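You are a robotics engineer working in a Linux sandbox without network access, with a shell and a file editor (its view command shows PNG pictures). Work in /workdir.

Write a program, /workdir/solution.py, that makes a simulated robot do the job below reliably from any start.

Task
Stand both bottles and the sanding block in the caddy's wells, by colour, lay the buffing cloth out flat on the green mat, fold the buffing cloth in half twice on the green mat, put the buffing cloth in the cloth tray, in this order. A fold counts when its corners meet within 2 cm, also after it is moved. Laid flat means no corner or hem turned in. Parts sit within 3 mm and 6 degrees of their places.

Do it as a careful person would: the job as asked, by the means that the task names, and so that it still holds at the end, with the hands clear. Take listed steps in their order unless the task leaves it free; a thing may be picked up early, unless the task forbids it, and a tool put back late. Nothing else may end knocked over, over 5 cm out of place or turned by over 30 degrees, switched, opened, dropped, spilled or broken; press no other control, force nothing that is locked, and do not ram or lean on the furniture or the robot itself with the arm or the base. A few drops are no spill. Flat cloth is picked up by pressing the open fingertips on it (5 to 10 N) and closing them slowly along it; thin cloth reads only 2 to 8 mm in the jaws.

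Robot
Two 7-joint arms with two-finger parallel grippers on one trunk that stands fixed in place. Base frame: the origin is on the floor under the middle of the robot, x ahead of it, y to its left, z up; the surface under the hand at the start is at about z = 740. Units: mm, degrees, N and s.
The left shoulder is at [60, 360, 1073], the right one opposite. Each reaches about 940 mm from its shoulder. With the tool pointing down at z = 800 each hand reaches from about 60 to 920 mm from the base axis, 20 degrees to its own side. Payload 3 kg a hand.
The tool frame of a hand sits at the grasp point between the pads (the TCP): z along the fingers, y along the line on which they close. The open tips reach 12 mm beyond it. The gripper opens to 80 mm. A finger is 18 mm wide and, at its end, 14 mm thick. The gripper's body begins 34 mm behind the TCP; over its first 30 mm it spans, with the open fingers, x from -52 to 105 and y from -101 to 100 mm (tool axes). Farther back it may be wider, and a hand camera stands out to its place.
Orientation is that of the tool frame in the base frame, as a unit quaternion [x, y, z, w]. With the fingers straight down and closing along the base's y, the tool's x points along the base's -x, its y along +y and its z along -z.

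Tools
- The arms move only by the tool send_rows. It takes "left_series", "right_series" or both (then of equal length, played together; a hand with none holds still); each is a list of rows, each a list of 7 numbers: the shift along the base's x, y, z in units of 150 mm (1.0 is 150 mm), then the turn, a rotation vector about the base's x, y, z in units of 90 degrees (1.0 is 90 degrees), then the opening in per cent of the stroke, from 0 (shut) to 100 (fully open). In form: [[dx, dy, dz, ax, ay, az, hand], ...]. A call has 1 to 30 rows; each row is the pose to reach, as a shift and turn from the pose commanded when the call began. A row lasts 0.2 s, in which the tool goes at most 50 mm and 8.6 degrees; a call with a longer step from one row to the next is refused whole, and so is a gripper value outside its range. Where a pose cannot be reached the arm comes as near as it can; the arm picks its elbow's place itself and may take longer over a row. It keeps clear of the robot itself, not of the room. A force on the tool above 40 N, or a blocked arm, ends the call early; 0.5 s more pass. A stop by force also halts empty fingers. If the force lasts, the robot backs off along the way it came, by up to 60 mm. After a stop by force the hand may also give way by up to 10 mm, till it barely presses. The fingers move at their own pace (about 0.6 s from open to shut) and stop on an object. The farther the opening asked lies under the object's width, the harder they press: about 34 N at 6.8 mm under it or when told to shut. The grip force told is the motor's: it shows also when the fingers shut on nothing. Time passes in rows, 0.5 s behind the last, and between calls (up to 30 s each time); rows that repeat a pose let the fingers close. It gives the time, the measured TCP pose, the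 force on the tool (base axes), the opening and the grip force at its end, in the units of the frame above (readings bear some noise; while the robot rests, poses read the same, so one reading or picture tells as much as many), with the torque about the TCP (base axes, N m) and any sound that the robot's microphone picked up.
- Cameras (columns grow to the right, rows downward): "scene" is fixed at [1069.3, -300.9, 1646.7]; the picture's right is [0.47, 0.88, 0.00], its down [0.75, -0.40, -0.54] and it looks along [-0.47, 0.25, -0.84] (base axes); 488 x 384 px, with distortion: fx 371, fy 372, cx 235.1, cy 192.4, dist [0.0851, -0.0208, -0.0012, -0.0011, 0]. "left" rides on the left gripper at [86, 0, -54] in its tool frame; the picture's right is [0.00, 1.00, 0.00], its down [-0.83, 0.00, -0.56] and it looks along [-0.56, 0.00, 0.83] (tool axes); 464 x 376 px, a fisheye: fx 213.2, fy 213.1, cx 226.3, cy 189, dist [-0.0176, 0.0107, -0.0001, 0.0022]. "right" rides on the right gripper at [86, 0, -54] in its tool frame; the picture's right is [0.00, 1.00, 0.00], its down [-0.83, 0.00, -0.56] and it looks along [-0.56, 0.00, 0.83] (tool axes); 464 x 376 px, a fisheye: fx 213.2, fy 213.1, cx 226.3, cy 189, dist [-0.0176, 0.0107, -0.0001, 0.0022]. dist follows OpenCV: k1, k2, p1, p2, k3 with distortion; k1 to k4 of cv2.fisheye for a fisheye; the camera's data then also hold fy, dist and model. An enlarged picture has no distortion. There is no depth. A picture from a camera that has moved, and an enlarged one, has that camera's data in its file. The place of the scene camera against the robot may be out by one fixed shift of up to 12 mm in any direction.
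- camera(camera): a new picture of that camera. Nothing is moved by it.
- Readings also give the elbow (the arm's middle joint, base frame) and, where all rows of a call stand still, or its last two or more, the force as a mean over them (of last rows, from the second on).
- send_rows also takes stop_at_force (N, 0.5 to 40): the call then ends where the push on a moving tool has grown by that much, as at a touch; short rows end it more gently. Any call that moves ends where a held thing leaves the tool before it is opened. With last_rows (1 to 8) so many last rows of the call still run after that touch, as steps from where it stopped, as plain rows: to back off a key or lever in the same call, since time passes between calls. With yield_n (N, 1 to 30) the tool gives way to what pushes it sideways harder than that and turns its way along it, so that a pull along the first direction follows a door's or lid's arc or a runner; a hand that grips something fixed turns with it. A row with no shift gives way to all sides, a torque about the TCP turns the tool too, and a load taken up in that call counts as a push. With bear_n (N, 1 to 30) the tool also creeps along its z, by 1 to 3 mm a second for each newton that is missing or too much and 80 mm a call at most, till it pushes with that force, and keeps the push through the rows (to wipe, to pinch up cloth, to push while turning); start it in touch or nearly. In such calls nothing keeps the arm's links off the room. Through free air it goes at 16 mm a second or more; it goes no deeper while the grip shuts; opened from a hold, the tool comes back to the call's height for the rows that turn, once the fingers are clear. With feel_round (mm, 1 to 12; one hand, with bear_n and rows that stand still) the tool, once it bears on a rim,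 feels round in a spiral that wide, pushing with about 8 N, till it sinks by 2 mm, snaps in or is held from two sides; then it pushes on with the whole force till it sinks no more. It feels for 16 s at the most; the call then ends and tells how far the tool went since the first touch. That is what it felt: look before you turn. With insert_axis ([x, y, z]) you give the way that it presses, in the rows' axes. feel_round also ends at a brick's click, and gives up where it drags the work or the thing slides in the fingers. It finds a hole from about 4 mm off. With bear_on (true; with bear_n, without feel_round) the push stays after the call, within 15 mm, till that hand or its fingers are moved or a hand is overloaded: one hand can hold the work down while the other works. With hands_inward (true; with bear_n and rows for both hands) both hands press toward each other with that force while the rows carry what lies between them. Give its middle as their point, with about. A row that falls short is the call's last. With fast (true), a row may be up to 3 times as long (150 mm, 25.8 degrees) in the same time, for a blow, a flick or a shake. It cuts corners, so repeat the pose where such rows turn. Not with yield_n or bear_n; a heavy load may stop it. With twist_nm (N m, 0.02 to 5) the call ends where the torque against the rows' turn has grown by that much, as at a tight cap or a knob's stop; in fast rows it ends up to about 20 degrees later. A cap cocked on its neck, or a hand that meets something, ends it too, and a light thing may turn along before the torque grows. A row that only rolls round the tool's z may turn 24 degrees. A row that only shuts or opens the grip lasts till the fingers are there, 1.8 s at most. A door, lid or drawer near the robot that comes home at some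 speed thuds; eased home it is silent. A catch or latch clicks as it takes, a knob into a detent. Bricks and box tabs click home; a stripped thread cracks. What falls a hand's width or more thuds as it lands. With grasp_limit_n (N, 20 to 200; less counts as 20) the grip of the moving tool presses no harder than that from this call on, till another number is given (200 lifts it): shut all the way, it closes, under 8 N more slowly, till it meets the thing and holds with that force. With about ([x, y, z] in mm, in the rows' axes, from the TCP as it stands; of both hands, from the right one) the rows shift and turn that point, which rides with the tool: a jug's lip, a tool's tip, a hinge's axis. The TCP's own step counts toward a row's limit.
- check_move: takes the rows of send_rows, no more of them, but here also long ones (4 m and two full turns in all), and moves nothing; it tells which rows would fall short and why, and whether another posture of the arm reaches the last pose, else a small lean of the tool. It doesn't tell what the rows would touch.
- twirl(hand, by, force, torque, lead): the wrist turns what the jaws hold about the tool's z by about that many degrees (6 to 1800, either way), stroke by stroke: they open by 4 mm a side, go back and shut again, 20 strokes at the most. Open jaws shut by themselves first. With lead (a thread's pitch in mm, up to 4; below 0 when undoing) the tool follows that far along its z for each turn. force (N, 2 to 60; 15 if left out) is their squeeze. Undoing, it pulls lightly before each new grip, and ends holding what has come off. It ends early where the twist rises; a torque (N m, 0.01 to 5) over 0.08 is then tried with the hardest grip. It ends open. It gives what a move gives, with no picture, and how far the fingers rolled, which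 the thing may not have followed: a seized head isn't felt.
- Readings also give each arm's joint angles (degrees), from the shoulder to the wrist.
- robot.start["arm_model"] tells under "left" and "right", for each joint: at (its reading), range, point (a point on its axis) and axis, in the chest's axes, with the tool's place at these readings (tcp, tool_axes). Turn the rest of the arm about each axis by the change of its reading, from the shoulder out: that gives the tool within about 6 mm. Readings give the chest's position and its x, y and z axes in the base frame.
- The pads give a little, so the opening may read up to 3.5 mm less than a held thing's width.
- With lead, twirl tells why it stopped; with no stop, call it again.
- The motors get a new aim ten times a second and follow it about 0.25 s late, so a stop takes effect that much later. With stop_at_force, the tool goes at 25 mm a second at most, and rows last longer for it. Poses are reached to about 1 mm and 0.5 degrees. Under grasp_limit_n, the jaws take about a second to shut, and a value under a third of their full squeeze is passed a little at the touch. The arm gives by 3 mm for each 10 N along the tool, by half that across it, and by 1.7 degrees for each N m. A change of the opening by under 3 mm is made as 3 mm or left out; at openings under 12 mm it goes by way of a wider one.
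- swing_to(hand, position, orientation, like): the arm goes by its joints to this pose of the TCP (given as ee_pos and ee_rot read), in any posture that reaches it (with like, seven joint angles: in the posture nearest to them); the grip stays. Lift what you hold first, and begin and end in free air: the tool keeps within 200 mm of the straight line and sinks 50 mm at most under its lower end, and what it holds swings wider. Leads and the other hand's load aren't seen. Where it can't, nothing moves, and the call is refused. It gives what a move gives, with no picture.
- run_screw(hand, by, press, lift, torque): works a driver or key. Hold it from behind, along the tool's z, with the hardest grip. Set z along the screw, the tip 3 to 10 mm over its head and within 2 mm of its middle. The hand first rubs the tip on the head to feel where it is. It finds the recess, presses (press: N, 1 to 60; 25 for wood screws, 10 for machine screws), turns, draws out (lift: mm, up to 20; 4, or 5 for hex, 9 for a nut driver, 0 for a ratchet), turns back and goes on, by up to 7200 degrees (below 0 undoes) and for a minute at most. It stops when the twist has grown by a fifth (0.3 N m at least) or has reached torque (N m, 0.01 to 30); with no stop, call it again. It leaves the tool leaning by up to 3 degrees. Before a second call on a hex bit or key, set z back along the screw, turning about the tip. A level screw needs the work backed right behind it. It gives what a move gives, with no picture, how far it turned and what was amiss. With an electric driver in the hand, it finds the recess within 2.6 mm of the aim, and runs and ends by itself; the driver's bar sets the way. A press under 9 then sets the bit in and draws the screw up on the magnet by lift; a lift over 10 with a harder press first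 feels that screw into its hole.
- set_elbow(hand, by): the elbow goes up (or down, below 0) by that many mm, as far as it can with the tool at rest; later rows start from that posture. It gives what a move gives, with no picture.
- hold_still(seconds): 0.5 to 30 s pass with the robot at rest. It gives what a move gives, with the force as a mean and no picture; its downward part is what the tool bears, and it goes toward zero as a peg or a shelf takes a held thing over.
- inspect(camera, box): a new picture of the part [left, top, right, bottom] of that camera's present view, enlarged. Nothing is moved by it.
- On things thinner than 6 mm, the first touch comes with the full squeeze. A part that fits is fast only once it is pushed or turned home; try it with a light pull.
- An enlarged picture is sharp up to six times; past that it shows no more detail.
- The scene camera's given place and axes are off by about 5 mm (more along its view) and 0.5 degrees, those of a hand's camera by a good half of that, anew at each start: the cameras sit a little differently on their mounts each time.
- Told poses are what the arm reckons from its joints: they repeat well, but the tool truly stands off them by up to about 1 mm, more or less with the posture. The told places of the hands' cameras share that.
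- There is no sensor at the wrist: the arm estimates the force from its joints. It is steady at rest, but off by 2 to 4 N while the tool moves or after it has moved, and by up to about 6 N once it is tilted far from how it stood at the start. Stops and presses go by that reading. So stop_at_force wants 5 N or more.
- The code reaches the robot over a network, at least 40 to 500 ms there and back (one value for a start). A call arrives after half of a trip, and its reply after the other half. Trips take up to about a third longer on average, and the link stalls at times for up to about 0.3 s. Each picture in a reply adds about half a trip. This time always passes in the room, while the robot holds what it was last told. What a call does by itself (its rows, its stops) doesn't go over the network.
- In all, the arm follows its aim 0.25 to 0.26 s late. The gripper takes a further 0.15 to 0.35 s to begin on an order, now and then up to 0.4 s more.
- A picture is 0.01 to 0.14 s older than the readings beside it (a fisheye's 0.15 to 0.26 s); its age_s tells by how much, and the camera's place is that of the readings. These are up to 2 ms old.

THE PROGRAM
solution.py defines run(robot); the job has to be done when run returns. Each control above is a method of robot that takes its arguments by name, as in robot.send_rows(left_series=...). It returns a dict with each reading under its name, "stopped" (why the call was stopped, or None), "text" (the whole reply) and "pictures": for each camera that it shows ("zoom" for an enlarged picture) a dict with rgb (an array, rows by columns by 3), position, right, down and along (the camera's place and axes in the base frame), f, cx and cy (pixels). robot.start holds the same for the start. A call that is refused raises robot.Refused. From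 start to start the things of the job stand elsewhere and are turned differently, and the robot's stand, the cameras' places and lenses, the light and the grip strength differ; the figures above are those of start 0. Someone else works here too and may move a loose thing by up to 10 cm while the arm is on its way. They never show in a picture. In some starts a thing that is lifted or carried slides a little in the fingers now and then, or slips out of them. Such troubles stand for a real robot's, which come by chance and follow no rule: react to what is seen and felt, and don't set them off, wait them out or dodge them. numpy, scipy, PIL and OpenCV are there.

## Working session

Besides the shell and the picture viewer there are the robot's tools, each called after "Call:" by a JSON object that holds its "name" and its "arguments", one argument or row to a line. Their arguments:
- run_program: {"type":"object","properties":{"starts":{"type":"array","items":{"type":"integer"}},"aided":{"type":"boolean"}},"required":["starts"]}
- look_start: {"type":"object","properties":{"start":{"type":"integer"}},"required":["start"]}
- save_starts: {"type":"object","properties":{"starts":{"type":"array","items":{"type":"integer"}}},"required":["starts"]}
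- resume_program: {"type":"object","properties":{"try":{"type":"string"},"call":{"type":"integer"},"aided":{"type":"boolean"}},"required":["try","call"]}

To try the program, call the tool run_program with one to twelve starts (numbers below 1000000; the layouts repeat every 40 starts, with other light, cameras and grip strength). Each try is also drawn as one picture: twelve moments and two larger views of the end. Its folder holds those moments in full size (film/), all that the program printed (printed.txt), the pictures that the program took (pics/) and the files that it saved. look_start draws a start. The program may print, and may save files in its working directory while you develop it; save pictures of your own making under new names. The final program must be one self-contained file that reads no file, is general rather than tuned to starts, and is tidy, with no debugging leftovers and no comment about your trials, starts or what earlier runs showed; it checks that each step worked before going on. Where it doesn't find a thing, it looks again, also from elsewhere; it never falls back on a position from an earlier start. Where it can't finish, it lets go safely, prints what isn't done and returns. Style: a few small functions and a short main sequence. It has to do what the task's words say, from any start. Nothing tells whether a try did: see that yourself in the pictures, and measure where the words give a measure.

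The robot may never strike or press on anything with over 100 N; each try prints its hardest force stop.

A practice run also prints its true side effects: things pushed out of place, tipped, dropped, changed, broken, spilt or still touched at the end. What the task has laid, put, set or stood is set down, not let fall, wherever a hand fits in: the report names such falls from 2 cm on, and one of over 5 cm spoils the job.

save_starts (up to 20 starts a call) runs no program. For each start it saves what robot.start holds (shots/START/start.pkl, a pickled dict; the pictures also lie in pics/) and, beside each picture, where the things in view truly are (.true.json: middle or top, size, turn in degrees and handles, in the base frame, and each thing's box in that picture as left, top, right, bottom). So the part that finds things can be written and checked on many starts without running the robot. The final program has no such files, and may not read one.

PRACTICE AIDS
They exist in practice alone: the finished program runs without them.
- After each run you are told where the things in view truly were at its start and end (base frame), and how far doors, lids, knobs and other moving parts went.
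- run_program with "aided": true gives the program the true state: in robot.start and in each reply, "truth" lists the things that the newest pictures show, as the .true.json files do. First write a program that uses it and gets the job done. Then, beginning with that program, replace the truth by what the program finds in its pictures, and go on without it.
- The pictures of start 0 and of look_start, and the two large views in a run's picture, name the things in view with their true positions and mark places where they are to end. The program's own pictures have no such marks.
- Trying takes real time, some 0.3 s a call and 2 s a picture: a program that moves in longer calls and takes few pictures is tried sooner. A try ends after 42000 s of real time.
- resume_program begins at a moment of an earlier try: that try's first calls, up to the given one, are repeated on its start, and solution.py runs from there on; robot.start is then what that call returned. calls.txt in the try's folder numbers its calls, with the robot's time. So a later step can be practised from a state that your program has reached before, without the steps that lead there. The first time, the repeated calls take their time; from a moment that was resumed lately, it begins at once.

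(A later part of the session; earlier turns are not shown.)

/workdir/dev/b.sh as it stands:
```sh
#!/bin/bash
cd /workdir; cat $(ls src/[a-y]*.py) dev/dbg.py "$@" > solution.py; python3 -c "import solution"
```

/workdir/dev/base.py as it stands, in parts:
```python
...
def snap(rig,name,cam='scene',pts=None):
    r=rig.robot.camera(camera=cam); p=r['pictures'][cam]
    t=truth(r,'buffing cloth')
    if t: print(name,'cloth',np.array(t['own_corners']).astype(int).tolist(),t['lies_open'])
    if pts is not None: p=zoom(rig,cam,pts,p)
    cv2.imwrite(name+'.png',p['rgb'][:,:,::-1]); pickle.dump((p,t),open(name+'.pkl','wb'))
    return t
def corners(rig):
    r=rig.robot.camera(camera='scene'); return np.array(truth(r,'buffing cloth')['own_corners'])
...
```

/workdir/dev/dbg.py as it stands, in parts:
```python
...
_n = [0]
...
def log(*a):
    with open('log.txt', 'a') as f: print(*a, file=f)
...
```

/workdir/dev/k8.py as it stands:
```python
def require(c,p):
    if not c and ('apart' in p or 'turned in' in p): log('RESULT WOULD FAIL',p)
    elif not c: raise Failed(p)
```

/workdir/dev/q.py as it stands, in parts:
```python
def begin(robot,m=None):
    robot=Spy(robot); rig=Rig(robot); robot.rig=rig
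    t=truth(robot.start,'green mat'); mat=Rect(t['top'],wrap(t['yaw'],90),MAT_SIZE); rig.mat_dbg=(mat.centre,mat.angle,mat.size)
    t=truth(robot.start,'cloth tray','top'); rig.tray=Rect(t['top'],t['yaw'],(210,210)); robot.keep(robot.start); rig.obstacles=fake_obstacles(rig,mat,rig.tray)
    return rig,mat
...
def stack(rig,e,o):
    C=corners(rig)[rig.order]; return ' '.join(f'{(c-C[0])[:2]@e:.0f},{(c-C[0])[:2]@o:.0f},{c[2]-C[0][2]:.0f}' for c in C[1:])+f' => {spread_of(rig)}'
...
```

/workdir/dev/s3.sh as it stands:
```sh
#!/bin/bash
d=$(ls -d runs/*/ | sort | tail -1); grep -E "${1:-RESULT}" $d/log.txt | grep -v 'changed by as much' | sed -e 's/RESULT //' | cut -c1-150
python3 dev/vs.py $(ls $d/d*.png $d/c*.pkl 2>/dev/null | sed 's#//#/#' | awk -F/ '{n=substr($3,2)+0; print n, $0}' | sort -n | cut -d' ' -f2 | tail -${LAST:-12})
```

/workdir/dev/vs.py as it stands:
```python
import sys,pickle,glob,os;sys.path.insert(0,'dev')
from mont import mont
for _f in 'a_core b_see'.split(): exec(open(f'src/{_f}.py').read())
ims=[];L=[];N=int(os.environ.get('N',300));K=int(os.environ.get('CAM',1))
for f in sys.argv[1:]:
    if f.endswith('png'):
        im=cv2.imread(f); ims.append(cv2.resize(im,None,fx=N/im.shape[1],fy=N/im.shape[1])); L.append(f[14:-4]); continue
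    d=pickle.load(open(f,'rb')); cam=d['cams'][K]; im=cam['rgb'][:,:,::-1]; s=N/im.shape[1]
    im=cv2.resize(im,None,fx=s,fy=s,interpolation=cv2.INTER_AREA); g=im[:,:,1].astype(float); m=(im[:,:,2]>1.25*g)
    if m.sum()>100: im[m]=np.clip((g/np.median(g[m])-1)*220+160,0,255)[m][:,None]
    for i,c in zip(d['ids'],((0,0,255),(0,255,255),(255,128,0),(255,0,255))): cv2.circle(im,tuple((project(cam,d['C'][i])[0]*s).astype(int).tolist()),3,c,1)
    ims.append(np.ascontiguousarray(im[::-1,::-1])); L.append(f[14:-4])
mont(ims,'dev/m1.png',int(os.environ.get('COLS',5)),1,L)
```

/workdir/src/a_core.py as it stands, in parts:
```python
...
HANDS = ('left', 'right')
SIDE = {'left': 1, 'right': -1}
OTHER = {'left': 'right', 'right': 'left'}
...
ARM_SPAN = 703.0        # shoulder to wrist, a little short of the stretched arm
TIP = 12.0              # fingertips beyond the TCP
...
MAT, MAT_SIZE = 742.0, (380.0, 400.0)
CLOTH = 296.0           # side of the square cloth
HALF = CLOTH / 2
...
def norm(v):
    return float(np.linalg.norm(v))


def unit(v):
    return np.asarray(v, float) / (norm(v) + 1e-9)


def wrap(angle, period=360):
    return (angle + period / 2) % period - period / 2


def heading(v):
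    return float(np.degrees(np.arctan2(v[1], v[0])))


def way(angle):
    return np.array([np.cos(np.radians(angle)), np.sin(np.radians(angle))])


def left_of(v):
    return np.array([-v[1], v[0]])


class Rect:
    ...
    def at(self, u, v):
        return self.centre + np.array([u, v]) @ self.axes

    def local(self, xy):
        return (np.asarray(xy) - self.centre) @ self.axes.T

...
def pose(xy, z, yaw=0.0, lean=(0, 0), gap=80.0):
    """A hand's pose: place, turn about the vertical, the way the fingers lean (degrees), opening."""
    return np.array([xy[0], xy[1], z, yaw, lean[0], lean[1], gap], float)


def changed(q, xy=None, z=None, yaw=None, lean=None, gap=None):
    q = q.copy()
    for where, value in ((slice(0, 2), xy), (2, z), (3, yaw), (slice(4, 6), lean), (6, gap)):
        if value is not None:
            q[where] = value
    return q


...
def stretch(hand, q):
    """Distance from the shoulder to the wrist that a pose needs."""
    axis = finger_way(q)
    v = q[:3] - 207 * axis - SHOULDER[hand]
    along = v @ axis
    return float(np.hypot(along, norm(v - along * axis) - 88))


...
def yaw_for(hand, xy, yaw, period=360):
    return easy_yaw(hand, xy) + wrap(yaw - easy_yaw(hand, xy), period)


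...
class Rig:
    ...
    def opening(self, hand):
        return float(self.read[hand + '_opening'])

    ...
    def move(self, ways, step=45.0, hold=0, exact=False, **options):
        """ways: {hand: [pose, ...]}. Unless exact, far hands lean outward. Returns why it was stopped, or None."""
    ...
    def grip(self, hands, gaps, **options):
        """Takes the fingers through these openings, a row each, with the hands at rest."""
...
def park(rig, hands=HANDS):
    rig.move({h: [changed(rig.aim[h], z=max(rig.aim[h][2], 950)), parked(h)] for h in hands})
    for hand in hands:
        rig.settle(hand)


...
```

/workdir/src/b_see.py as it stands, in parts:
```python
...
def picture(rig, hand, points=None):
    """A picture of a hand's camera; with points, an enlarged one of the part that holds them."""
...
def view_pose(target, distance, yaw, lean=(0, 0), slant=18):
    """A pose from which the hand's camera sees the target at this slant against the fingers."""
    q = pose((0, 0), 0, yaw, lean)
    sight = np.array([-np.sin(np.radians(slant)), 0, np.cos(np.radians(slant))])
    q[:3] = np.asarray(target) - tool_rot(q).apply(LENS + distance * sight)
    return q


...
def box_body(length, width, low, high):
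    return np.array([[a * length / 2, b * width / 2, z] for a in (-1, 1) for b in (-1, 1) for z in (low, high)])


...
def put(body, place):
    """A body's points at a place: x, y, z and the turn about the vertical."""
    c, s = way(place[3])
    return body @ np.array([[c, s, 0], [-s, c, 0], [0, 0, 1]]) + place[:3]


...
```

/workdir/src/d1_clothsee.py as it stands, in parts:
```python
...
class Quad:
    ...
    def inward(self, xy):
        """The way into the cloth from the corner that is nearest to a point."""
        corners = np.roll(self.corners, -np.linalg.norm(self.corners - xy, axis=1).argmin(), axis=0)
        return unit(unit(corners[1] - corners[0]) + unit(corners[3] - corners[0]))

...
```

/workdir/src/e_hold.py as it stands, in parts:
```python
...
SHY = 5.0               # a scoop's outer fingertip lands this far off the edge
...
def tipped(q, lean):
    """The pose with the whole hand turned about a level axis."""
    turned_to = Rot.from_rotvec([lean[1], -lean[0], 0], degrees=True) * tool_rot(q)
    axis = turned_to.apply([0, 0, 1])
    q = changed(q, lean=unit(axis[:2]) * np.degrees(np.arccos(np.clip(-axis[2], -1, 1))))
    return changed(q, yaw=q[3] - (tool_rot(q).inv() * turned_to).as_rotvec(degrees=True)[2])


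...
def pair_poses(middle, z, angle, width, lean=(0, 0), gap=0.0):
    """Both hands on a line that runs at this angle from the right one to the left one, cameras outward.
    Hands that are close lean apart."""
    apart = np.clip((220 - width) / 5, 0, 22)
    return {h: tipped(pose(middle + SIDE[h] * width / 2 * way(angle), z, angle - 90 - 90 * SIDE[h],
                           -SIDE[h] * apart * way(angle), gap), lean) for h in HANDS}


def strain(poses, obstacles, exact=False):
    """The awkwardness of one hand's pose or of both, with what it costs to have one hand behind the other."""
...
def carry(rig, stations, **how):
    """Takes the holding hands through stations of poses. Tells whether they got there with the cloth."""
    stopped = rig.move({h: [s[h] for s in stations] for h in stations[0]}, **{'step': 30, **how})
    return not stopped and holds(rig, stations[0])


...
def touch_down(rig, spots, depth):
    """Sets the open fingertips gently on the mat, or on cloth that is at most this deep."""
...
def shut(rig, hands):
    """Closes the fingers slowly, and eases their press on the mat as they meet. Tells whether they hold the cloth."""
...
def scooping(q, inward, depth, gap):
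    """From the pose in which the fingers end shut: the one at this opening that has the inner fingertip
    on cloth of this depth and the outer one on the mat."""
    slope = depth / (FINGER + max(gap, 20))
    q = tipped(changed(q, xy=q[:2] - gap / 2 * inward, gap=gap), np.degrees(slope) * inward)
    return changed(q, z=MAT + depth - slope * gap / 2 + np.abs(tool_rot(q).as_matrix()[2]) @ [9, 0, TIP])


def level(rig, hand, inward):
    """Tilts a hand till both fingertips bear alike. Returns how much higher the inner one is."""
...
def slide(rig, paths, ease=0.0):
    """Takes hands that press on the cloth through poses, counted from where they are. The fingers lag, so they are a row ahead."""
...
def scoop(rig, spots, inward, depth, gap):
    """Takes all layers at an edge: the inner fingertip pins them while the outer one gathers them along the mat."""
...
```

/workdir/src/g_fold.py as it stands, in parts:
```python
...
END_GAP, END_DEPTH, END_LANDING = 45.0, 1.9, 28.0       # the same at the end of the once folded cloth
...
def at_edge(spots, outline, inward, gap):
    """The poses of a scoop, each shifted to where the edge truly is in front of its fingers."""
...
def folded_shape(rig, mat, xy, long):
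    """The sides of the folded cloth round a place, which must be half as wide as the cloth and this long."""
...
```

```bash
cd /workdir && cat > dev/n0.py <<'E'
def side_pic(rig,hand,xy,name='v',w=200,h=70,z0=0):
    _n[0]+=1; cv2.imwrite(f'd{_n[0]:02d}_{name}.png',picture(rig,hand,put(box_body(w,w,z0,h),[*xy,MAT,0]))['rgb'][::-1,::-1,::-1])
def setup(robot):
    rig,mat=begin(robot); side=rig.side=int(np.sign(mat.local(rig.tray.centre)[1]))
    strip=folded_shape(rig,mat,mat.at(-70,0),CLOTH); a,b=strip.corners[[3,0]][::side]; C=corners(rig)
    e=unit(b-a); ia=np.argsort(C[:,:2]@e); top,sec=ia[:2]; bot=[i for i in ia[2:] if (i-top)%2][0]; th=[i for i in ia[2:] if i!=bot][0]
    rig.order=[bot,th,sec,top]; rig.top=[th,sec]
    return rig,mat,strip,C[top,:2],C[bot,:2]
def watch_from(rig,eye,xy,d,dist=300,slant=64):
    v=view_pose([*xy,MAT],dist,yaw_for(eye,xy,heading(d)),slant=slant); rig.move({eye:[changed(v,z=1000),v]})
E
cat > dev/n2.py <<'E'
def run(robot):
    rig,mat,strip,a,b=setup(robot); inward=unit(b-a); across=-left_of(inward)*np.sign(inward[1])
    hand='left'; eye=OTHER[hand]; start=a+70*across
    q=pose(start+(END_GAP-SHY)*inward,MAT+17,yaw_for(hand,start,heading(inward)+90,180),gap=0)
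    q=at_edge({hand:q},strip.outline,inward,END_GAP)[hand]
    touch_down(rig,{hand:scooping(q,inward,END_DEPTH,END_GAP)},3); depth=level(rig,hand,inward)
    watch_from(rig,eye,start+20*inward,unit(across-0.6*inward),380,68)
    for g0,g1 in ((45,34),(34,23),(23,12)):
        slide(rig,{hand:[scooping(q,inward,depth,g) for g in np.linspace(g0,g1,4)]},1.5*(g0==45)); side_pic(rig,eye,start+20*inward-30*across,'g',90,30)
    shut(rig,[hand]); side_pic(rig,eye,start+20*inward-30*across,'shut',90,30)
    for run_,z in ((68,50),(105,86),(HALF,100)):
        carry(rig,[{hand:changed(q,xy=start+run_*inward,z=MAT+z)}],step=18,exact=True); side_pic(rig,eye,start+(run_-30)*inward-30*across,'up',110,z+10)
        log('RESULT',rig.opening(hand),stack(rig,inward,-across))
E
dev/b.sh dev/q.py dev/k8.py dev/n0.py dev/n2.py
```

```text
(no output)
```

Call:
{"name": "resume_program", "arguments": {
  "try": "156_start0",
  "call": 255,
  "aided": true
}}

```text
start 0: the program ran to its end; ended at 598 s after 27 calls; force stops 1, the hardest at 83 N; side effects: buffing cloth is still touched; picture: runs/157_start0/film.png
truly, at the start (base frame, mm): polish bottle middle [852.0, -316.0, 790.0], turned -155.0 degrees; sealant bottle middle [525.0, -319.0, 786.0], turned 58.0 degrees; sanding block middle [676.0, -437.0, 763.0], turned -91.0 degrees; buffing cloth middle [568.0, 45.0, 763.0], its own corners [[608.0, -19.0, 743.0], [663.0, 52.0, 767.0], [519.0, 28.0, 743.0], [504.0, -41.0, 753.0]], 22% lying open; green mat top [609.0, -15.0, 742.0], turned 90.0 degrees; cloth tray top [691.0, 353.0, 744.0], turned 73.0 degrees; polishing caddy middle [680.0, -285.0, 754.0], turned -180.0 degrees; red plug middle [583.0, -530.0, 746.0], turned 90.0 degrees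; right lamp cluster middle [485.0, -601.0, 804.0], turned 90.0 degrees; red plug middle [583.0, -580.0, 746.0], turned 90.0 degrees; red test lead middle [702.0, -555.0, 742.0]; cloth tray middle [691.0, 353.0, 752.0], turned 73.0 degrees; blue plug middle [583.0, -630.0, 746.0], turned 90.0 degrees; blue plug middle [583.0, -680.0, 746.0], turned 90.0 degrees
truly, at the end (base frame, mm): polish bottle middle [742.0, -285.0, 798.0], turned -51.0 degrees; sealant bottle middle [684.0, -285.0, 794.0], turned 30.0 degrees; sanding block middle [623.0, -286.0, 771.0], turned 1.0 degrees; buffing cloth middle [523.0, -36.0, 764.0], its own corners [[450.0, -14.0, 837.0], [454.0, -148.0, 751.0], [454.0, -147.0, 744.0], [458.0, -16.0, 837.0]], 33% lying open; green mat top [609.0, -15.0, 742.0], turned 90.0 degrees; cloth tray top [691.0, 353.0, 744.0], turned 73.0 degrees; polishing caddy middle [680.0, -285.0, 754.0], turned -180.0 degrees; cloth tray middle [691.0, 353.0, 752.0], turned 73.0 degrees
```

```bash
cd /workdir && N=460 COLS=4 dev/s3.sh 'RESULT|shut|level|STOP'
```

```text
shape [151. 302.] 6 5 call 5
  level left 0.14
  STOP call 18 stopped in row 4 (left hand): the held thing left the tool; the commanded pose is now the measured one
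  shut [2.7] call 20
2.7 1,-0,7 -255,-7,37 -249,-9,46 => (256, 258)
2.7 1,-0,7 -163,3,80 -225,-20,81 => (227, 240)
2.7 1,-0,7 -134,5,93 -132,-3,93 => (135, 163)
```

View /workdir/dev/m1.png

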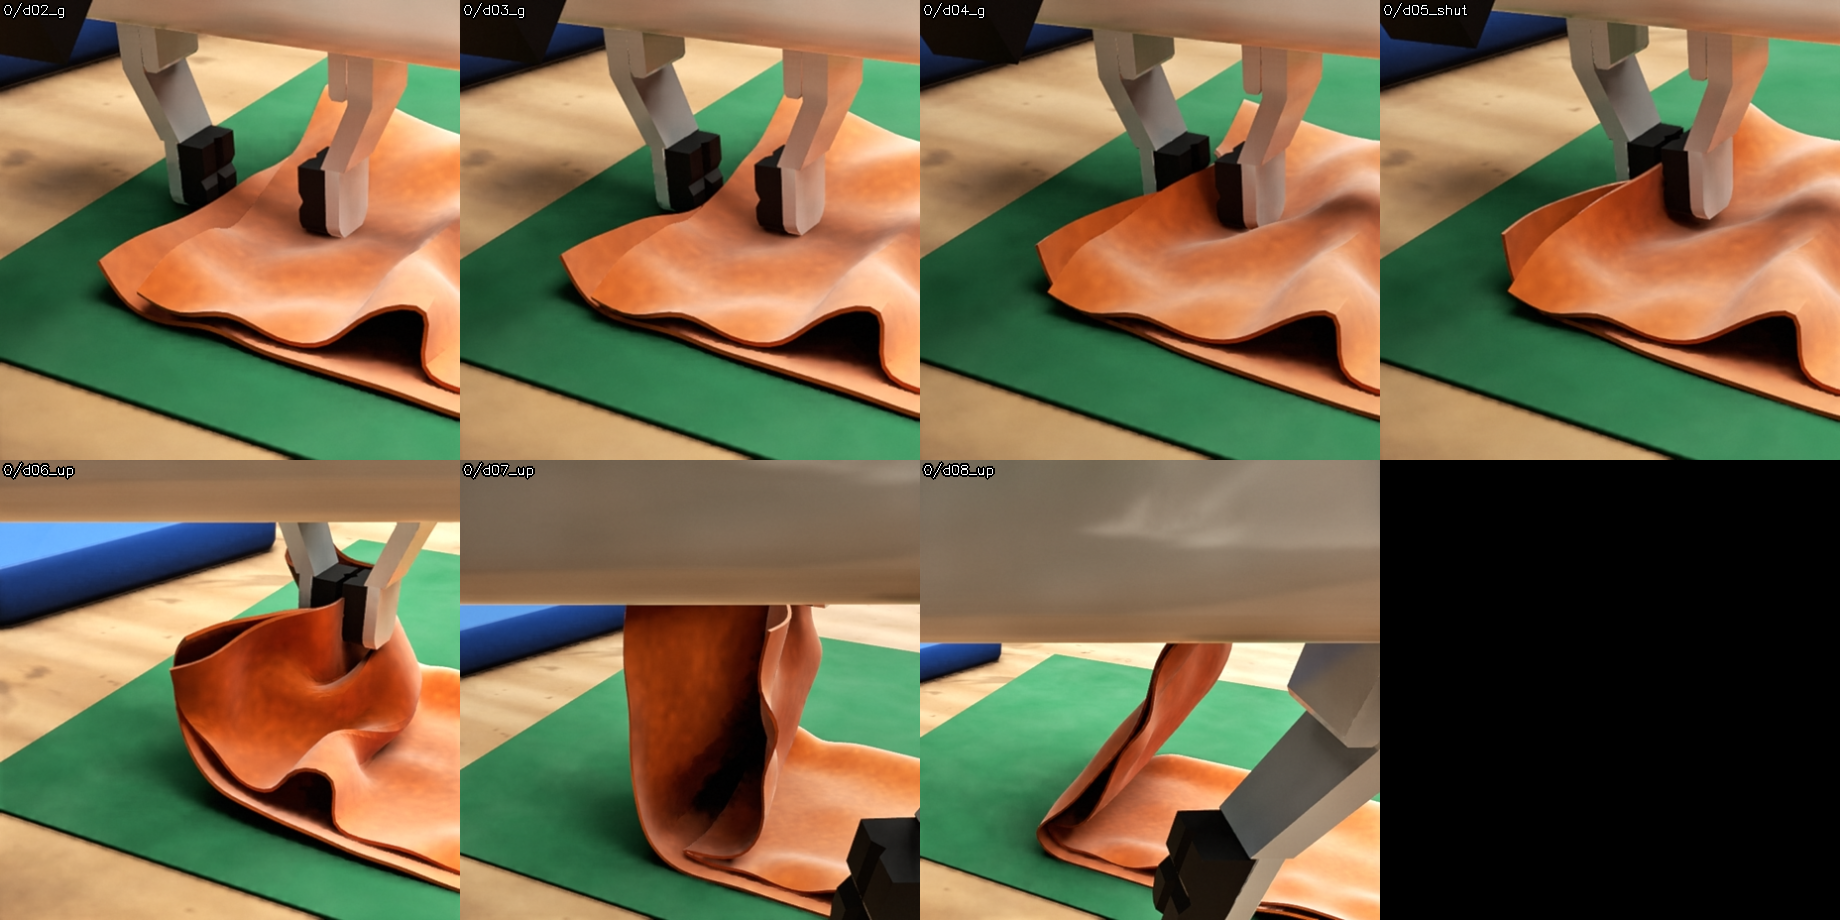

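```bash
cd /workdir && grep -h -A1 '  depth \[' runs/156_*/log.txt runs/153_*/log.txt | grep -v '^--' | paste - - | sed -e 's/.*\] \([0-9]*\)\.0\s*shut/\1/; s/ call.*//' | sort | tr '\n' ' ' | cut -c1-1200
cat >> dev/n0.py <<'E'
def watch_from(rig,eye,xy,d,dist=330,slant=44,lean=22):
    v=view_pose([*xy,MAT],dist,yaw_for(eye,xy,heading(d)),lean*d,slant); rig.move({eye:[changed(v,z=1050),v]})
E
cat > dev/n2.py <<'E'
def run(robot):
    rig,mat,strip,a,b=setup(robot); inward=unit(b-a); across=-left_of(inward)*np.sign(inward[1])
    hand='left' if rig.side>0 else 'right'; eye=OTHER[hand]; start=a+70*across
    q=pose(start+(END_GAP-SHY)*inward,MAT+17,yaw_for(hand,start,heading(inward)+90,180),gap=0)
    q=at_edge({hand:q},strip.outline,inward,END_GAP)[hand]
    scoop(rig,{hand:q},inward,END_DEPTH,END_GAP)
    watch_from(rig,eye,b-90*inward+30*across,unit(across-0.7*inward),400)
    side_pic(rig,eye,start+20*inward-30*across,'shut',90,30)
    S=lambda n:log('RESULT',n,rig.opening(hand),stack(rig,inward,-across)); mid=b-75*inward+45*across
    for run_,z in ((68,50),(105,86),(HALF,100),(195,88),(232,62),(norm(b-a)-END_LANDING,34)):
        carry(rig,[{hand:changed(q,xy=start+run_*inward,z=MAT+z)}],step=18,exact=True)
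        if run_>140: side_pic(rig,eye,mid-20*inward*(run_<200),'up',130,z); S(z)
    rig.grip([hand],[16]); q=rig.aim[hand]; side_pic(rig,eye,mid,'open',130,30); S('open')
    for t,up in ((0.6,2),(1,22),(1,70)):
        rig.move({hand:[changed(q,xy=q[:2]+t*45*inward,z=q[2]+up,gap=36)]},step=10)
        if up!=22: side_pic(rig,eye,mid,'rel',130,30); S(up)
E
dev/b.sh dev/q.py dev/k8.py dev/n0.py dev/n2.py
```

```text
  depth [1.  1.3] 50.0	  STOP   depth [1.1 1. ] 50.0	  STOP   depth [1.1 1. ] 50.0	  STOP   depth [1.1 1. ] 50.0	  STOP   depth [1.1 1.2] 50.0	  STOP   depth [1.1 1.2] 50.0	  STOP   depth [1.2 1.1] 50.0	  STOP   depth [1.2 1.1] 50.0	  STOP   depth [1.2 1.1] 50.0	  STOP   depth [1.3 1. ] 50.0	  STOP   depth [1.5 2. ] 45.0	  STOP   depth [1.6 1.8] 45.0	  STOP   depth [1.7 1.8] 45.0	  STOP   depth [1.9] 45.0	  STOP   depth [1.9] 45.0	  STOP   depth [3.1] 44.0	  STOP   depth [3.] 44.0	  STOP   depth [3.] 44.0	  STOP 44 [10.0] 44 [10.4] 44 [10.6] 44 [10.7] 44 [11.8] 44 [3.2] 44 [3.2] 44 [3.4] 44 [3.4] 44 [4.1] 44 [6.8] 44 [8.1] 44 [9.0] 45 [10.6, 3.4] 45 [11.2] 45 [12.2] 45 [3.1] 45 [3.8, 4.0] 45 [4.0] 45 [4.9, 2.9] 45 [7.5, 3.8] 45 [8.2, 3.6] 45 [8.9, 3.0] 45 [9.0] 45 [9.9, 2.5] 45 [9.9] 50 [2.3, 2.7] 50 [2.4, 3.1] 50 [2.5, 2.0] 50 [2.8, 2.2] 50 [2.8, 2.4] 50 [2.8, 2.5] 50 [3.0, 2.8] 50 [3.5, 3.0] 
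```

Call:
{"name": "resume_program", "arguments": {
  "try": "156_start0",
  "call": 220,
  "aided": true
}}

```text
start 0: the program ran to its end; ended at 558 s after 37 calls; force stops 1, the hardest at 83 N; side effects: none; picture: runs/158_start0/film.png
truly, at the start (base frame, mm): polish bottle middle [852.0, -316.0, 790.0], turned -155.0 degrees; sealant bottle middle [525.0, -319.0, 786.0], turned 58.0 degrees; sanding block middle [676.0, -437.0, 763.0], turned -91.0 degrees; buffing cloth middle [568.0, 45.0, 763.0], its own corners [[608.0, -19.0, 743.0], [663.0, 52.0, 767.0], [519.0, 28.0, 743.0], [504.0, -41.0, 753.0]], 22% lying open; green mat top [609.0, -15.0, 742.0], turned 90.0 degrees; cloth tray top [691.0, 353.0, 744.0], turned 73.0 degrees; polishing caddy middle [680.0, -285.0, 754.0], turned -180.0 degrees; red plug middle [583.0, -530.0, 746.0], turned 90.0 degrees; right lamp cluster middle [485.0, -601.0, 804.0], turned 90.0 degrees; red plug middle [583.0, -580.0, 746.0], turned 90.0 degrees; red test lead middle [702.0, -555.0, 742.0]; cloth tray middle [691.0, 353.0, 752.0], turned 73.0 degrees; blue plug middle [583.0, -630.0, 746.0], turned 90.0 degrees; blue plug middle [583.0, -680.0, 746.0], turned 90.0 degrees
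truly, at the end (base frame, mm): polish bottle middle [742.0, -285.0, 798.0], turned -51.0 degrees; sealant bottle middle [684.0, -285.0, 794.0], turned 30.0 degrees; sanding block middle [623.0, -286.0, 771.0], turned 1.0 degrees; buffing cloth middle [518.0, -56.0, 749.0], its own corners [[472.0, -149.0, 757.0], [460.0, -149.0, 752.0], [454.0, -147.0, 745.0], [452.0, 60.0, 747.0]], 33% lying open; green mat top [609.0, -15.0, 742.0], turned 90.0 degrees; cloth tray top [691.0, 353.0, 744.0], turned 73.0 degrees; polishing caddy middle [680.0, -285.0, 754.0], turned -180.0 degrees; red plug middle [583.0, -530.0, 746.0], turned 90.0 degrees; red plug middle [583.0, -580.0, 746.0], turned 90.0 degrees; right lamp cluster middle [485.0, -601.0, 804.0], turned 90.0 degrees; red test lead middle [702.0, -555.0, 742.0]
```

```bash
cd /workdir && N=460 COLS=4 dev/s3.sh 'RESULT|shut|level|STOP'
```

```text
shape [151. 302.] 6 4 call 7
  level left 0.61
  level left 0.33
  shut [11.8] call 18
100 11.8 2,-7,5 -138,-8,109 -284,-1,10 => (286, 286)
88 11.8 2,-7,5 -83,-9,94 -241,15,-1 => (244, 244)
62 11.8 2,-7,5 -41,-10,65 -222,6,-2 => (224, 224)
34 11.8 2,-7,5 -8,-14,36 -207,4,2 => (209, 209)
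open 15.8 2,-7,6 -0,-24,20 -207,4,2 => (209, 209)
2 35.5 2,-6,7 2,-18,12 -207,4,2 => (210, 210)
70 35.5 2,-6,7 2,-18,12 -207,4,2 => (210, 210)
```

View /workdir/dev/m1.png

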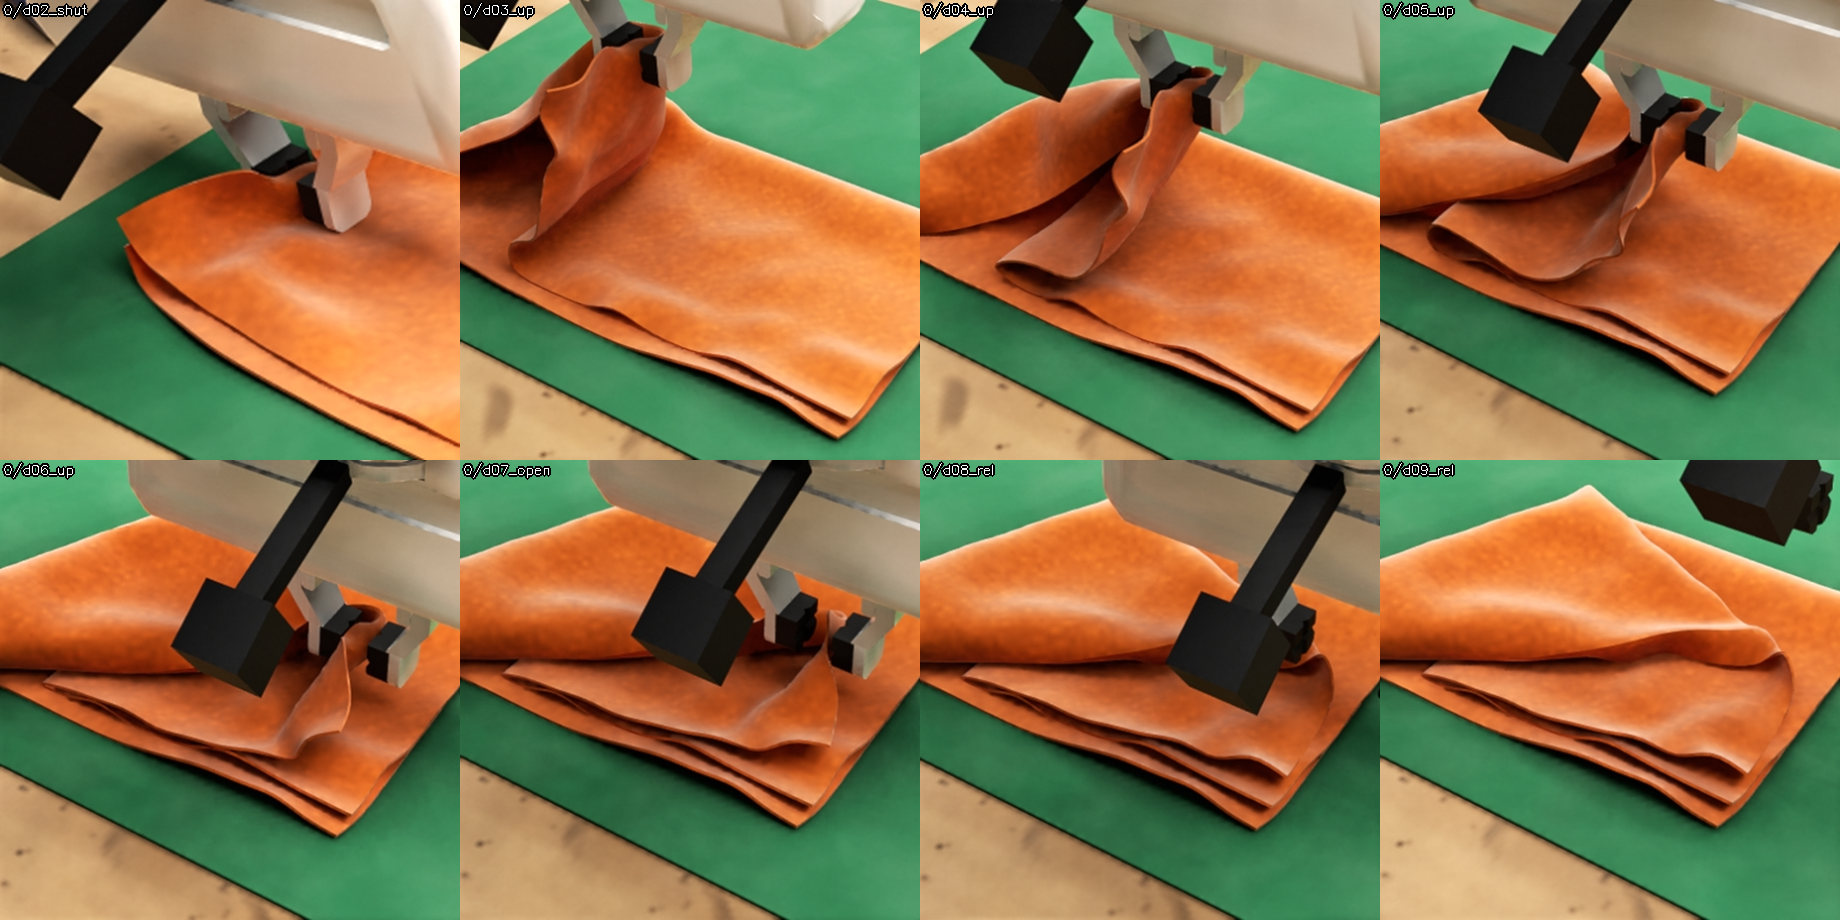

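```bash
cd /workdir && cat > dev/n2.py <<'E'
INSET=70;PATH=((68,50,0),(105,90,0),(HALF,112,15),(200,96,30),(250,58,35))
def run(robot):
    rig,mat,strip,a,b=setup(robot); inward=unit(b-a); across=-left_of(inward)*np.sign(inward[1])
    hand='left' if rig.side>0 else 'right'; eye=OTHER[hand]; start=a+INSET*across
    q=pose(start+(END_GAP-SHY)*inward,MAT+17,yaw_for(hand,start,heading(inward)+90,180),gap=0)
    q=at_edge({hand:q},strip.outline,inward,END_GAP)[hand]
    scoop(rig,{hand:q},inward,END_DEPTH,END_GAP)
    watch_from(rig,eye,b-120*inward+30*across,unit(across-0.35*inward),400)
    side_pic(rig,eye,start+30*inward-15*across,'shut',60,30)
    for k in range(3):
        if rig.opening(hand)>6:
            rig.grip([hand],[22,22]); rig.move({hand:[changed(rig.aim[hand],z=MAT+TIP+1.5)]},step=2,exact=True); shut(rig,[hand]); side_pic(rig,eye,start+30*inward-15*across,'re',60,30)
    S=lambda n:log('RESULT',n,rig.opening(hand),stack(rig,inward,-across)); mid=b-75*inward+45*across
    for run_,z,tilt in PATH:
        p=tipped(changed(q,xy=start+run_*inward,z=MAT+z),-tilt*inward); carry(rig,[{hand:p}],step=18,exact=True)
        if run_>140: side_pic(rig,eye,mid-20*inward*(run_<200),'up',130,z); S(z)
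    rig.grip([hand],[16,30]); q=rig.aim[hand]; side_pic(rig,eye,mid,'open',130,30); S('open')
    rig.move({hand:[changed(q,xy=q[:2]+25*inward,z=q[2]+30),changed(q,xy=q[:2]+25*inward,z=q[2]+90)]},step=10)
    side_pic(rig,eye,mid,'rel',130,30); S('rel')
E
dev/b.sh dev/q.py dev/k8.py dev/n0.py dev/n2.py
```

```text
(no output)
```

Call:
{"name": "resume_program", "arguments": {
  "try": "156_start0",
  "call": 220,
  "aided": true
}}

```text
start 0: the program ran to its end; ended at 557 s after 30 calls; force stops 0; side effects: none; picture: runs/159_start0/film.png
truly, at the start (base frame, mm): polish bottle middle [852.0, -316.0, 790.0], turned -155.0 degrees; sealant bottle middle [525.0, -319.0, 786.0], turned 58.0 degrees; sanding block middle [676.0, -437.0, 763.0], turned -91.0 degrees; buffing cloth middle [568.0, 45.0, 763.0], its own corners [[608.0, -19.0, 743.0], [663.0, 52.0, 767.0], [519.0, 28.0, 743.0], [504.0, -41.0, 753.0]], 22% lying open; green mat top [609.0, -15.0, 742.0], turned 90.0 degrees; cloth tray top [691.0, 353.0, 744.0], turned 73.0 degrees; polishing caddy middle [680.0, -285.0, 754.0], turned -180.0 degrees; red plug middle [583.0, -530.0, 746.0], turned 90.0 degrees; right lamp cluster middle [485.0, -601.0, 804.0], turned 90.0 degrees; red plug middle [583.0, -580.0, 746.0], turned 90.0 degrees; red test lead middle [702.0, -555.0, 742.0]; cloth tray middle [691.0, 353.0, 752.0], turned 73.0 degrees; blue plug middle [583.0, -630.0, 746.0], turned 90.0 degrees; blue plug middle [583.0, -680.0, 746.0], turned 90.0 degrees
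truly, at the end (base frame, mm): polish bottle middle [742.0, -285.0, 798.0], turned -51.0 degrees; sealant bottle middle [684.0, -285.0, 794.0], turned 30.0 degrees; sanding block middle [623.0, -286.0, 771.0], turned 1.0 degrees; buffing cloth middle [527.0, -75.0, 748.0], its own corners [[463.0, -150.0, 758.0], [460.0, -148.0, 752.0], [454.0, -147.0, 745.0], [544.0, -76.0, 755.0]], 27% lying open; green mat top [609.0, -15.0, 742.0], turned 90.0 degrees; cloth tray top [691.0, 353.0, 744.0], turned 73.0 degrees; polishing caddy middle [680.0, -285.0, 754.0], turned -180.0 degrees; red plug middle [583.0, -530.0, 746.0], turned 90.0 degrees
```

```bash
cd /workdir && N=380 COLS=5 dev/s3.sh 'RESULT|shut|level|STOP|ROOM'
```

```text
shape [151. 302.] 5 4 call 7
  level left 0.09
  shut [3.6] call 16
112 3.6 1,-6,6 -181,-52,110 -191,-51,106 => (197, 224)
96 3.6 1,-6,6 -127,-49,107 -137,-49,107 => (145, 180)
58 3.6 1,-6,6 -75,-48,71 -77,-76,44 => (108, 117)
open 30.0 1,-6,5 -27,-4,49 -76,-83,12 => (113, 113)
rel 30.0 1,-6,7 3,-9,13 -72,-89,10 => (115, 115)
```

View /workdir/dev/m1.png

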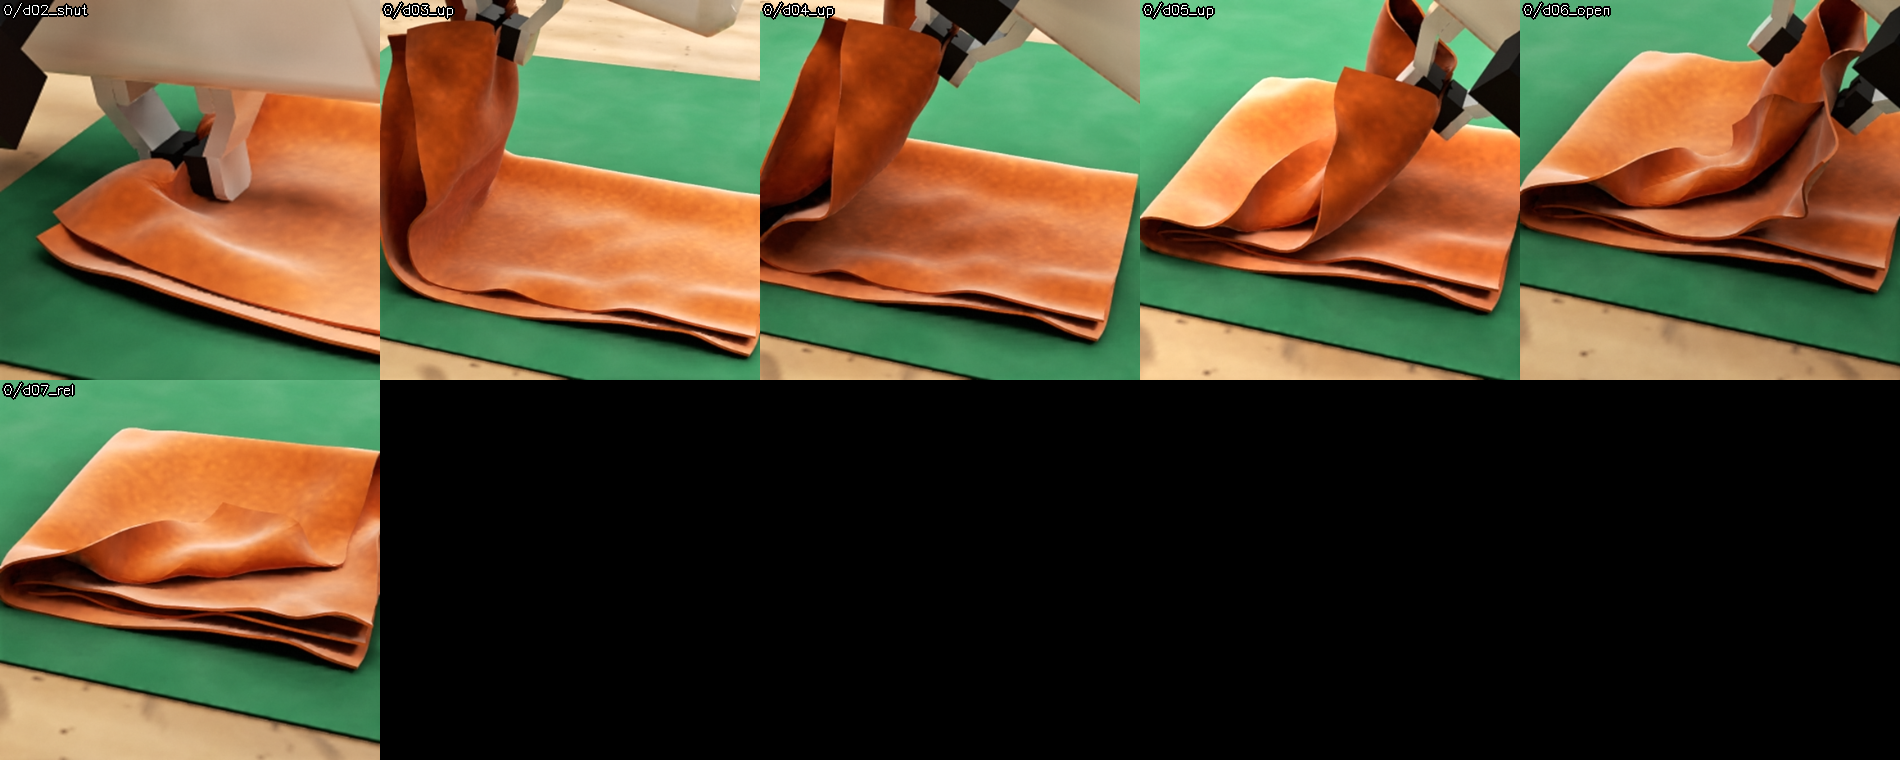

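```bash
cd /workdir && python3 - <<'E'
import glob,ast
s=open('runs/153_start0/solution.py').read()
for f in ast.parse(s).body:
    if isinstance(f,ast.FunctionDef) and f.name in ('reaching_pair','end_over_end','place_for_folds','lay_end_over'): print(ast.get_source_segment(s,f))
E
grep -h -E 'place|crossing|NO ROOM' runs/153_*/log.txt | cut -c1-120 | head -20; grep -h STOP runs/153_*/log.txt | grep -v -E 'changed by as much|held thing' | cut -c1-200 | head
```

```text
def reaching_pair(middle, z, angle):
    """Both hands one behind the other, tilted as far as the farther one needs it and lifted clear of the bench."""
    for tilt in range(0, 31, 2):
        poses = pair_poses(middle, z, angle, END_WIDTH, tilt * np.sign(way(angle)[0]) * way(angle))
        if all(stretch(h, q) < ARM_SPAN for h, q in poses.items()):
            break
    lift = max(0, 9 - min(map(body_height, poses.values())))
    return {h: changed(q, z=z + lift) for h, q in poses.items()}
def end_over_end(obstacles, a, b):
    """The cost, the poses to scoop and those to carry for the easiest way to lay corner a of the once folded cloth
    onto corner b. Its open side runs between them and faces the robot."""
    options, inward = [], unit(b - a)
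    across = -left_of(inward) * np.sign(inward[1])
    start = a + (END_INSET + END_WIDTH / 2) * across
    for hand, tilt in itertools.product(HANDS, (0, 7)):
        angle = 90 + wrap(heading(-SIDE[hand] * across) - 90)
        spots = pair_poses(start + (END_GAP - SHY) * inward, MAT + 17, angle, END_WIDTH, tilt * across)
        path = [reaching_pair(start + run * inward + END_SKEW * run / 250 * across, MAT + z, angle)
                for run, z in ((68, 50), (105, 86), (HALF, 100), (195, 88), (norm(b - a) - END_LANDING, 34))]
        cost = (strain({h: scooping(q, inward, END_DEPTH, END_GAP) for h, q in spots.items()}, obstacles, True)
                + strain(path[-1], obstacles, True) + tilt)
        options.append((cost, spots, path))
    return min(options, key=first)
def place_for_folds(mat, obstacles, side):
    """Where the open side of the once folded cloth is best laid, for its end on this side to be folded over:
    its middle and its angle."""
    def cost(start, angle):
        end = side * HALF * way(angle)
        return (sum(end_over_end(obstacles, start + error + end, start + error - end)[0] for error in ((8, -15), (8, 15)))
                + strain(zigzag(start, angle, [(210, 130)])[0], obstacles)
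                + 6 * max(0, 20 + overhang(mat, start + HALF / 2 * way(angle - 90), angle, (CLOTH, HALF))))

    return min(((mat.at(u + 2.4 * abs(turn), v), mat.angle + 90 + side * turn)
                for u in (-168, -181) for v in range(-40, 41, 16) for turn in range(0, 25, 6)), key=lambda place: cost(*place))
def lay_end_over(rig, strip, a, b):
    """Lays the end of the once folded cloth with corner a onto the one with corner b. The opening hands go on
    forward, so that the gripped edge does not fall back."""
    cost, spots, path = end_over_end(rig.obstacles, a, b)
    log('fold again', round(cost), [round(p['left'][2] - MAT) for p in path])
    inward = unit(b - a)
    require(cost < 560, 'the end of the folded cloth is out of reach')
    if not (scoop(rig, at_edge(spots, strip.outline, inward, END_GAP), inward, END_DEPTH, END_GAP)
            and carry(rig, path, step=18, hold=1, exact=True)):
        return False
    rig.grip(HANDS, [16])
    rig.move({h: [changed(q, xy=q[:2] + run * inward, z=q[2] + up, gap=gap) for run, up, gap in ((22, 0, 60), (50, 4, 60), (65, 25, 60), (65, 70, 60))]
              for h, q in path[-1].items()}, step=10)
    dbg_side(rig, b - 60 * inward - 66 * left_of(inward) * np.sign(inward[1]))
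    for inset in (110, 44, 20):
        if PROBE: Stack(rig, b, -unit(inward + left_of(inward) * np.sign(inward[1])), MAT)  # DBG
        smooth(rig, b - 14 * inward - inset * left_of(inward) * np.sign(inward[1]), -inward, SPINE_DEPTH)
    return True
  NO ROOM right [531.0, 221.0, 780.0, -3.0, 22.0, -1.0, 60.0]
  NO ROOM left [646.0, 269.0, 794.0, -170.0, -22.0, -4.0, 60.0]
  NO ROOM left [583.0, 265.0, 794.0, -167.0, -21.0, -5.0, 60.0]
  STOP call 54 stopped in row 3 (right hand): it sank and bears again, or is held from two sides; the commanded pose is now the measured one
  STOP call 207 stopped in row 5 (right hand): the force on the tool passed its limit at 52 N (the readings are from after the stop); the commanded pose is now the measured one
  STOP call 162 stopped in row 8 (left hand): the force on the tool passed its limit at 50 N (the readings are from after the stop); the commanded pose is now the measured one
  STOP call 201 stopped in row 2 (left hand): the force on the tool passed its limit at 62 N (the readings are from after the stop); the commanded pose is now the measured one
  STOP call 238 stopped in row 12 (left hand): the force on the tool passed its limit at 57 N (the readings are from after the stop); the commanded pose is now the measured one
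  STOP call 148 stopped in row 5 (right hand): the force on the tool passed its limit at 70 N (the readings are from after the stop); the commanded pose is now the measured one
  STOP call 210 stopped in row 4 (right hand): the force on the tool passed its limit at 50 N (the readings are from after the stop); the commanded pose is now the measured one
  STOP call 39 stopped in row 3 (left hand): it sank and bears again, or is held from two sides; the commanded pose is now the measured one
```

```bash
cd /workdir && cat > dev/n3.py <<'E'
END_INSET,END_WIDTH=16,114
PIN=28; PATH=((105,88),(HALF,108),(200,96),(250,58)); TILT=(0,10,20,25)
def reaching_pair(middle, z, angle, lean=np.zeros(2)):
    for tilt in range(0, 31, 2):
        poses = pair_poses(middle, z, angle, END_WIDTH, tilt * np.sign(way(angle)[0]) * way(angle) + lean)
        if all(stretch(h, q) < ARM_SPAN for h, q in poses.items()): break
    lift = max(0, 9 - min(map(body_height, poses.values())))
    return {h: changed(q, z=z + lift) for h, q in poses.items()}
def run(robot):
    rig,mat,strip,a,b=setup(robot); inward=unit(b-a); across=-left_of(inward)*np.sign(inward[1])
    start=a+(END_INSET+END_WIDTH/2)*across; opts=[]
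    for nr in HANDS:
        angle=90+wrap(heading(-SIDE[nr]*across)-90)
        spots=pair_poses(start+(END_GAP-SHY)*inward,MAT+17,angle,END_WIDTH)
        path=[reaching_pair(start+r*inward,MAT+z,angle,-t*inward) for (r,z),t in zip(PATH,TILT)]
        opts.append((strain(spots,rig.obstacles,True)+strain(path[-1],rig.obstacles,True),nr,spots,path))
    cost,nr,spots,path=min(opts,key=first); far=OTHER[nr]; log('RESULT',nr,round(cost))
    S=lambda n:log('RESULT',n,rig.opening(nr),rig.opening(far),stack(rig,inward,-across))
    spots=at_edge(spots,strip.outline,inward,END_GAP); spots[nr][:2]-=(END_GAP-SHY-PIN)*inward
    touch_down(rig,{h:scooping(q,inward,END_DEPTH,END_GAP) for h,q in spots.items()},3)
    depths={h:level(rig,h,inward) for h in spots}
    def close(h):
        slide(rig,{h:[scooping(spots[h],inward,depths[h],g) for g in np.linspace(END_GAP,12,11)]},1.5); shut(rig,[h])
    close(far); snap(rig,nr,'far',45)
    rig.move({far:[changed(spots[far],xy=spots[far][:2]+15*inward,z=MAT+45)]},step=10,exact=True); snap(rig,nr,'lifted',45); S('lifted')
    close(nr); snap(rig,nr,'shut',45); S('shut')
    for p in path:
        carry(rig,[p],step=18,exact=True); snap(rig,nr,'up',80); S('up')
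    rig.grip(HANDS,[16,30]); snap(rig,nr,'open',80); S('open')
    rig.move({h:[changed(q,xy=q[:2]+25*inward,z=q[2]+up,gap=30) for up in (25,90)] for h,q in path[-1].items()},step=10)
    park(rig,[far]); watch_from(rig,nr,b-70*inward+30*across,unit(across-0.5*inward),330)
    side_pic(rig,nr,b-75*inward+60*across,'rel',140,30); S('rel')
E
dev/b.sh dev/q.py dev/k8.py dev/n0.py dev/n3.py
```

```text
(no output)
```

Call:
{"name": "resume_program", "arguments": {
  "try": "156_start0",
  "call": 220,
  "aided": true
}}

```text
start 0: the program ran to its end; ended at 580 s after 42 calls; force stops 0; side effects: none; picture: runs/160_start0/film.png
truly, at the start (base frame, mm): polish bottle middle [852.0, -316.0, 790.0], turned -155.0 degrees; sealant bottle middle [525.0, -319.0, 786.0], turned 58.0 degrees; sanding block middle [676.0, -437.0, 763.0], turned -91.0 degrees; buffing cloth middle [568.0, 45.0, 763.0], its own corners [[608.0, -19.0, 743.0], [663.0, 52.0, 767.0], [519.0, 28.0, 743.0], [504.0, -41.0, 753.0]], 22% lying open; green mat top [609.0, -15.0, 742.0], turned 90.0 degrees; cloth tray top [691.0, 353.0, 744.0], turned 73.0 degrees; polishing caddy middle [680.0, -285.0, 754.0], turned -180.0 degrees; red plug middle [583.0, -530.0, 746.0], turned 90.0 degrees; right lamp cluster middle [485.0, -601.0, 804.0], turned 90.0 degrees; red plug middle [583.0, -580.0, 746.0], turned 90.0 degrees; red test lead middle [702.0, -555.0, 742.0]; cloth tray middle [691.0, 353.0, 752.0], turned 73.0 degrees; blue plug middle [583.0, -630.0, 746.0], turned 90.0 degrees; blue plug middle [583.0, -680.0, 746.0], turned 90.0 degrees
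truly, at the end (base frame, mm): polish bottle middle [742.0, -285.0, 798.0], turned -51.0 degrees; sealant bottle middle [684.0, -285.0, 794.0], turned 30.0 degrees; sanding block middle [623.0, -286.0, 771.0], turned 1.0 degrees; buffing cloth middle [529.0, -75.0, 749.0], its own corners [[475.0, -147.0, 751.0], [467.0, -148.0, 751.0], [456.0, -147.0, 744.0], [465.0, -138.0, 756.0]], 26% lying open; green mat top [609.0, -15.0, 742.0], turned 90.0 degrees; cloth tray top [691.0, 353.0, 744.0], turned 73.0 degrees; polishing caddy middle [680.0, -285.0, 754.0], turned -180.0 degrees; right lamp cluster middle [485.0, -601.0, 804.0], turned 90.0 degrees
```

```bash
cd /workdir && N=380 COLS=5 dev/s3.sh 'RESULT|shut|level|STOP|ROOM' | grep -v '^d[0-9]'
```

```text
shape [152. 302.] 6 4 call 7
left 94
  level left -0.75
  level left -0.09
  level right 0.27
  STOP call 20 stopped in row 11 (right hand): the held thing left the tool; the commanded pose is now the measured one
  shut [2.9] call 21
lifted 44.5 2.9 -0,-11,5 -283,-17,0 -290,-11,2 => (290, 290)
  shut [1.7] call 26
shut 1.7 2.9 -0,-11,6 -275,-19,16 -275,-14,10 => (276, 276)
up 1.7 2.9 -0,-11,6 -183,-18,82 -183,-13,76 => (184, 202)
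up 1.7 2.9 -0,-11,5 -140,-18,102 -141,-13,96 => (142, 174)
up 1.7 2.7 -0,-11,4 -88,-17,90 -90,-13,85 => (91, 127)
up 1.7 2.7 1,-11,7 -39,-19,55 -41,-14,50 => (43, 70)
open 29.8 29.6 1,-11,8 -1,-19,9 -32,-22,45 => (39, 59)
rel 80.0 79.6 1,-11,7 -0,-19,7 -9,-9,12 => (19, 20)
```

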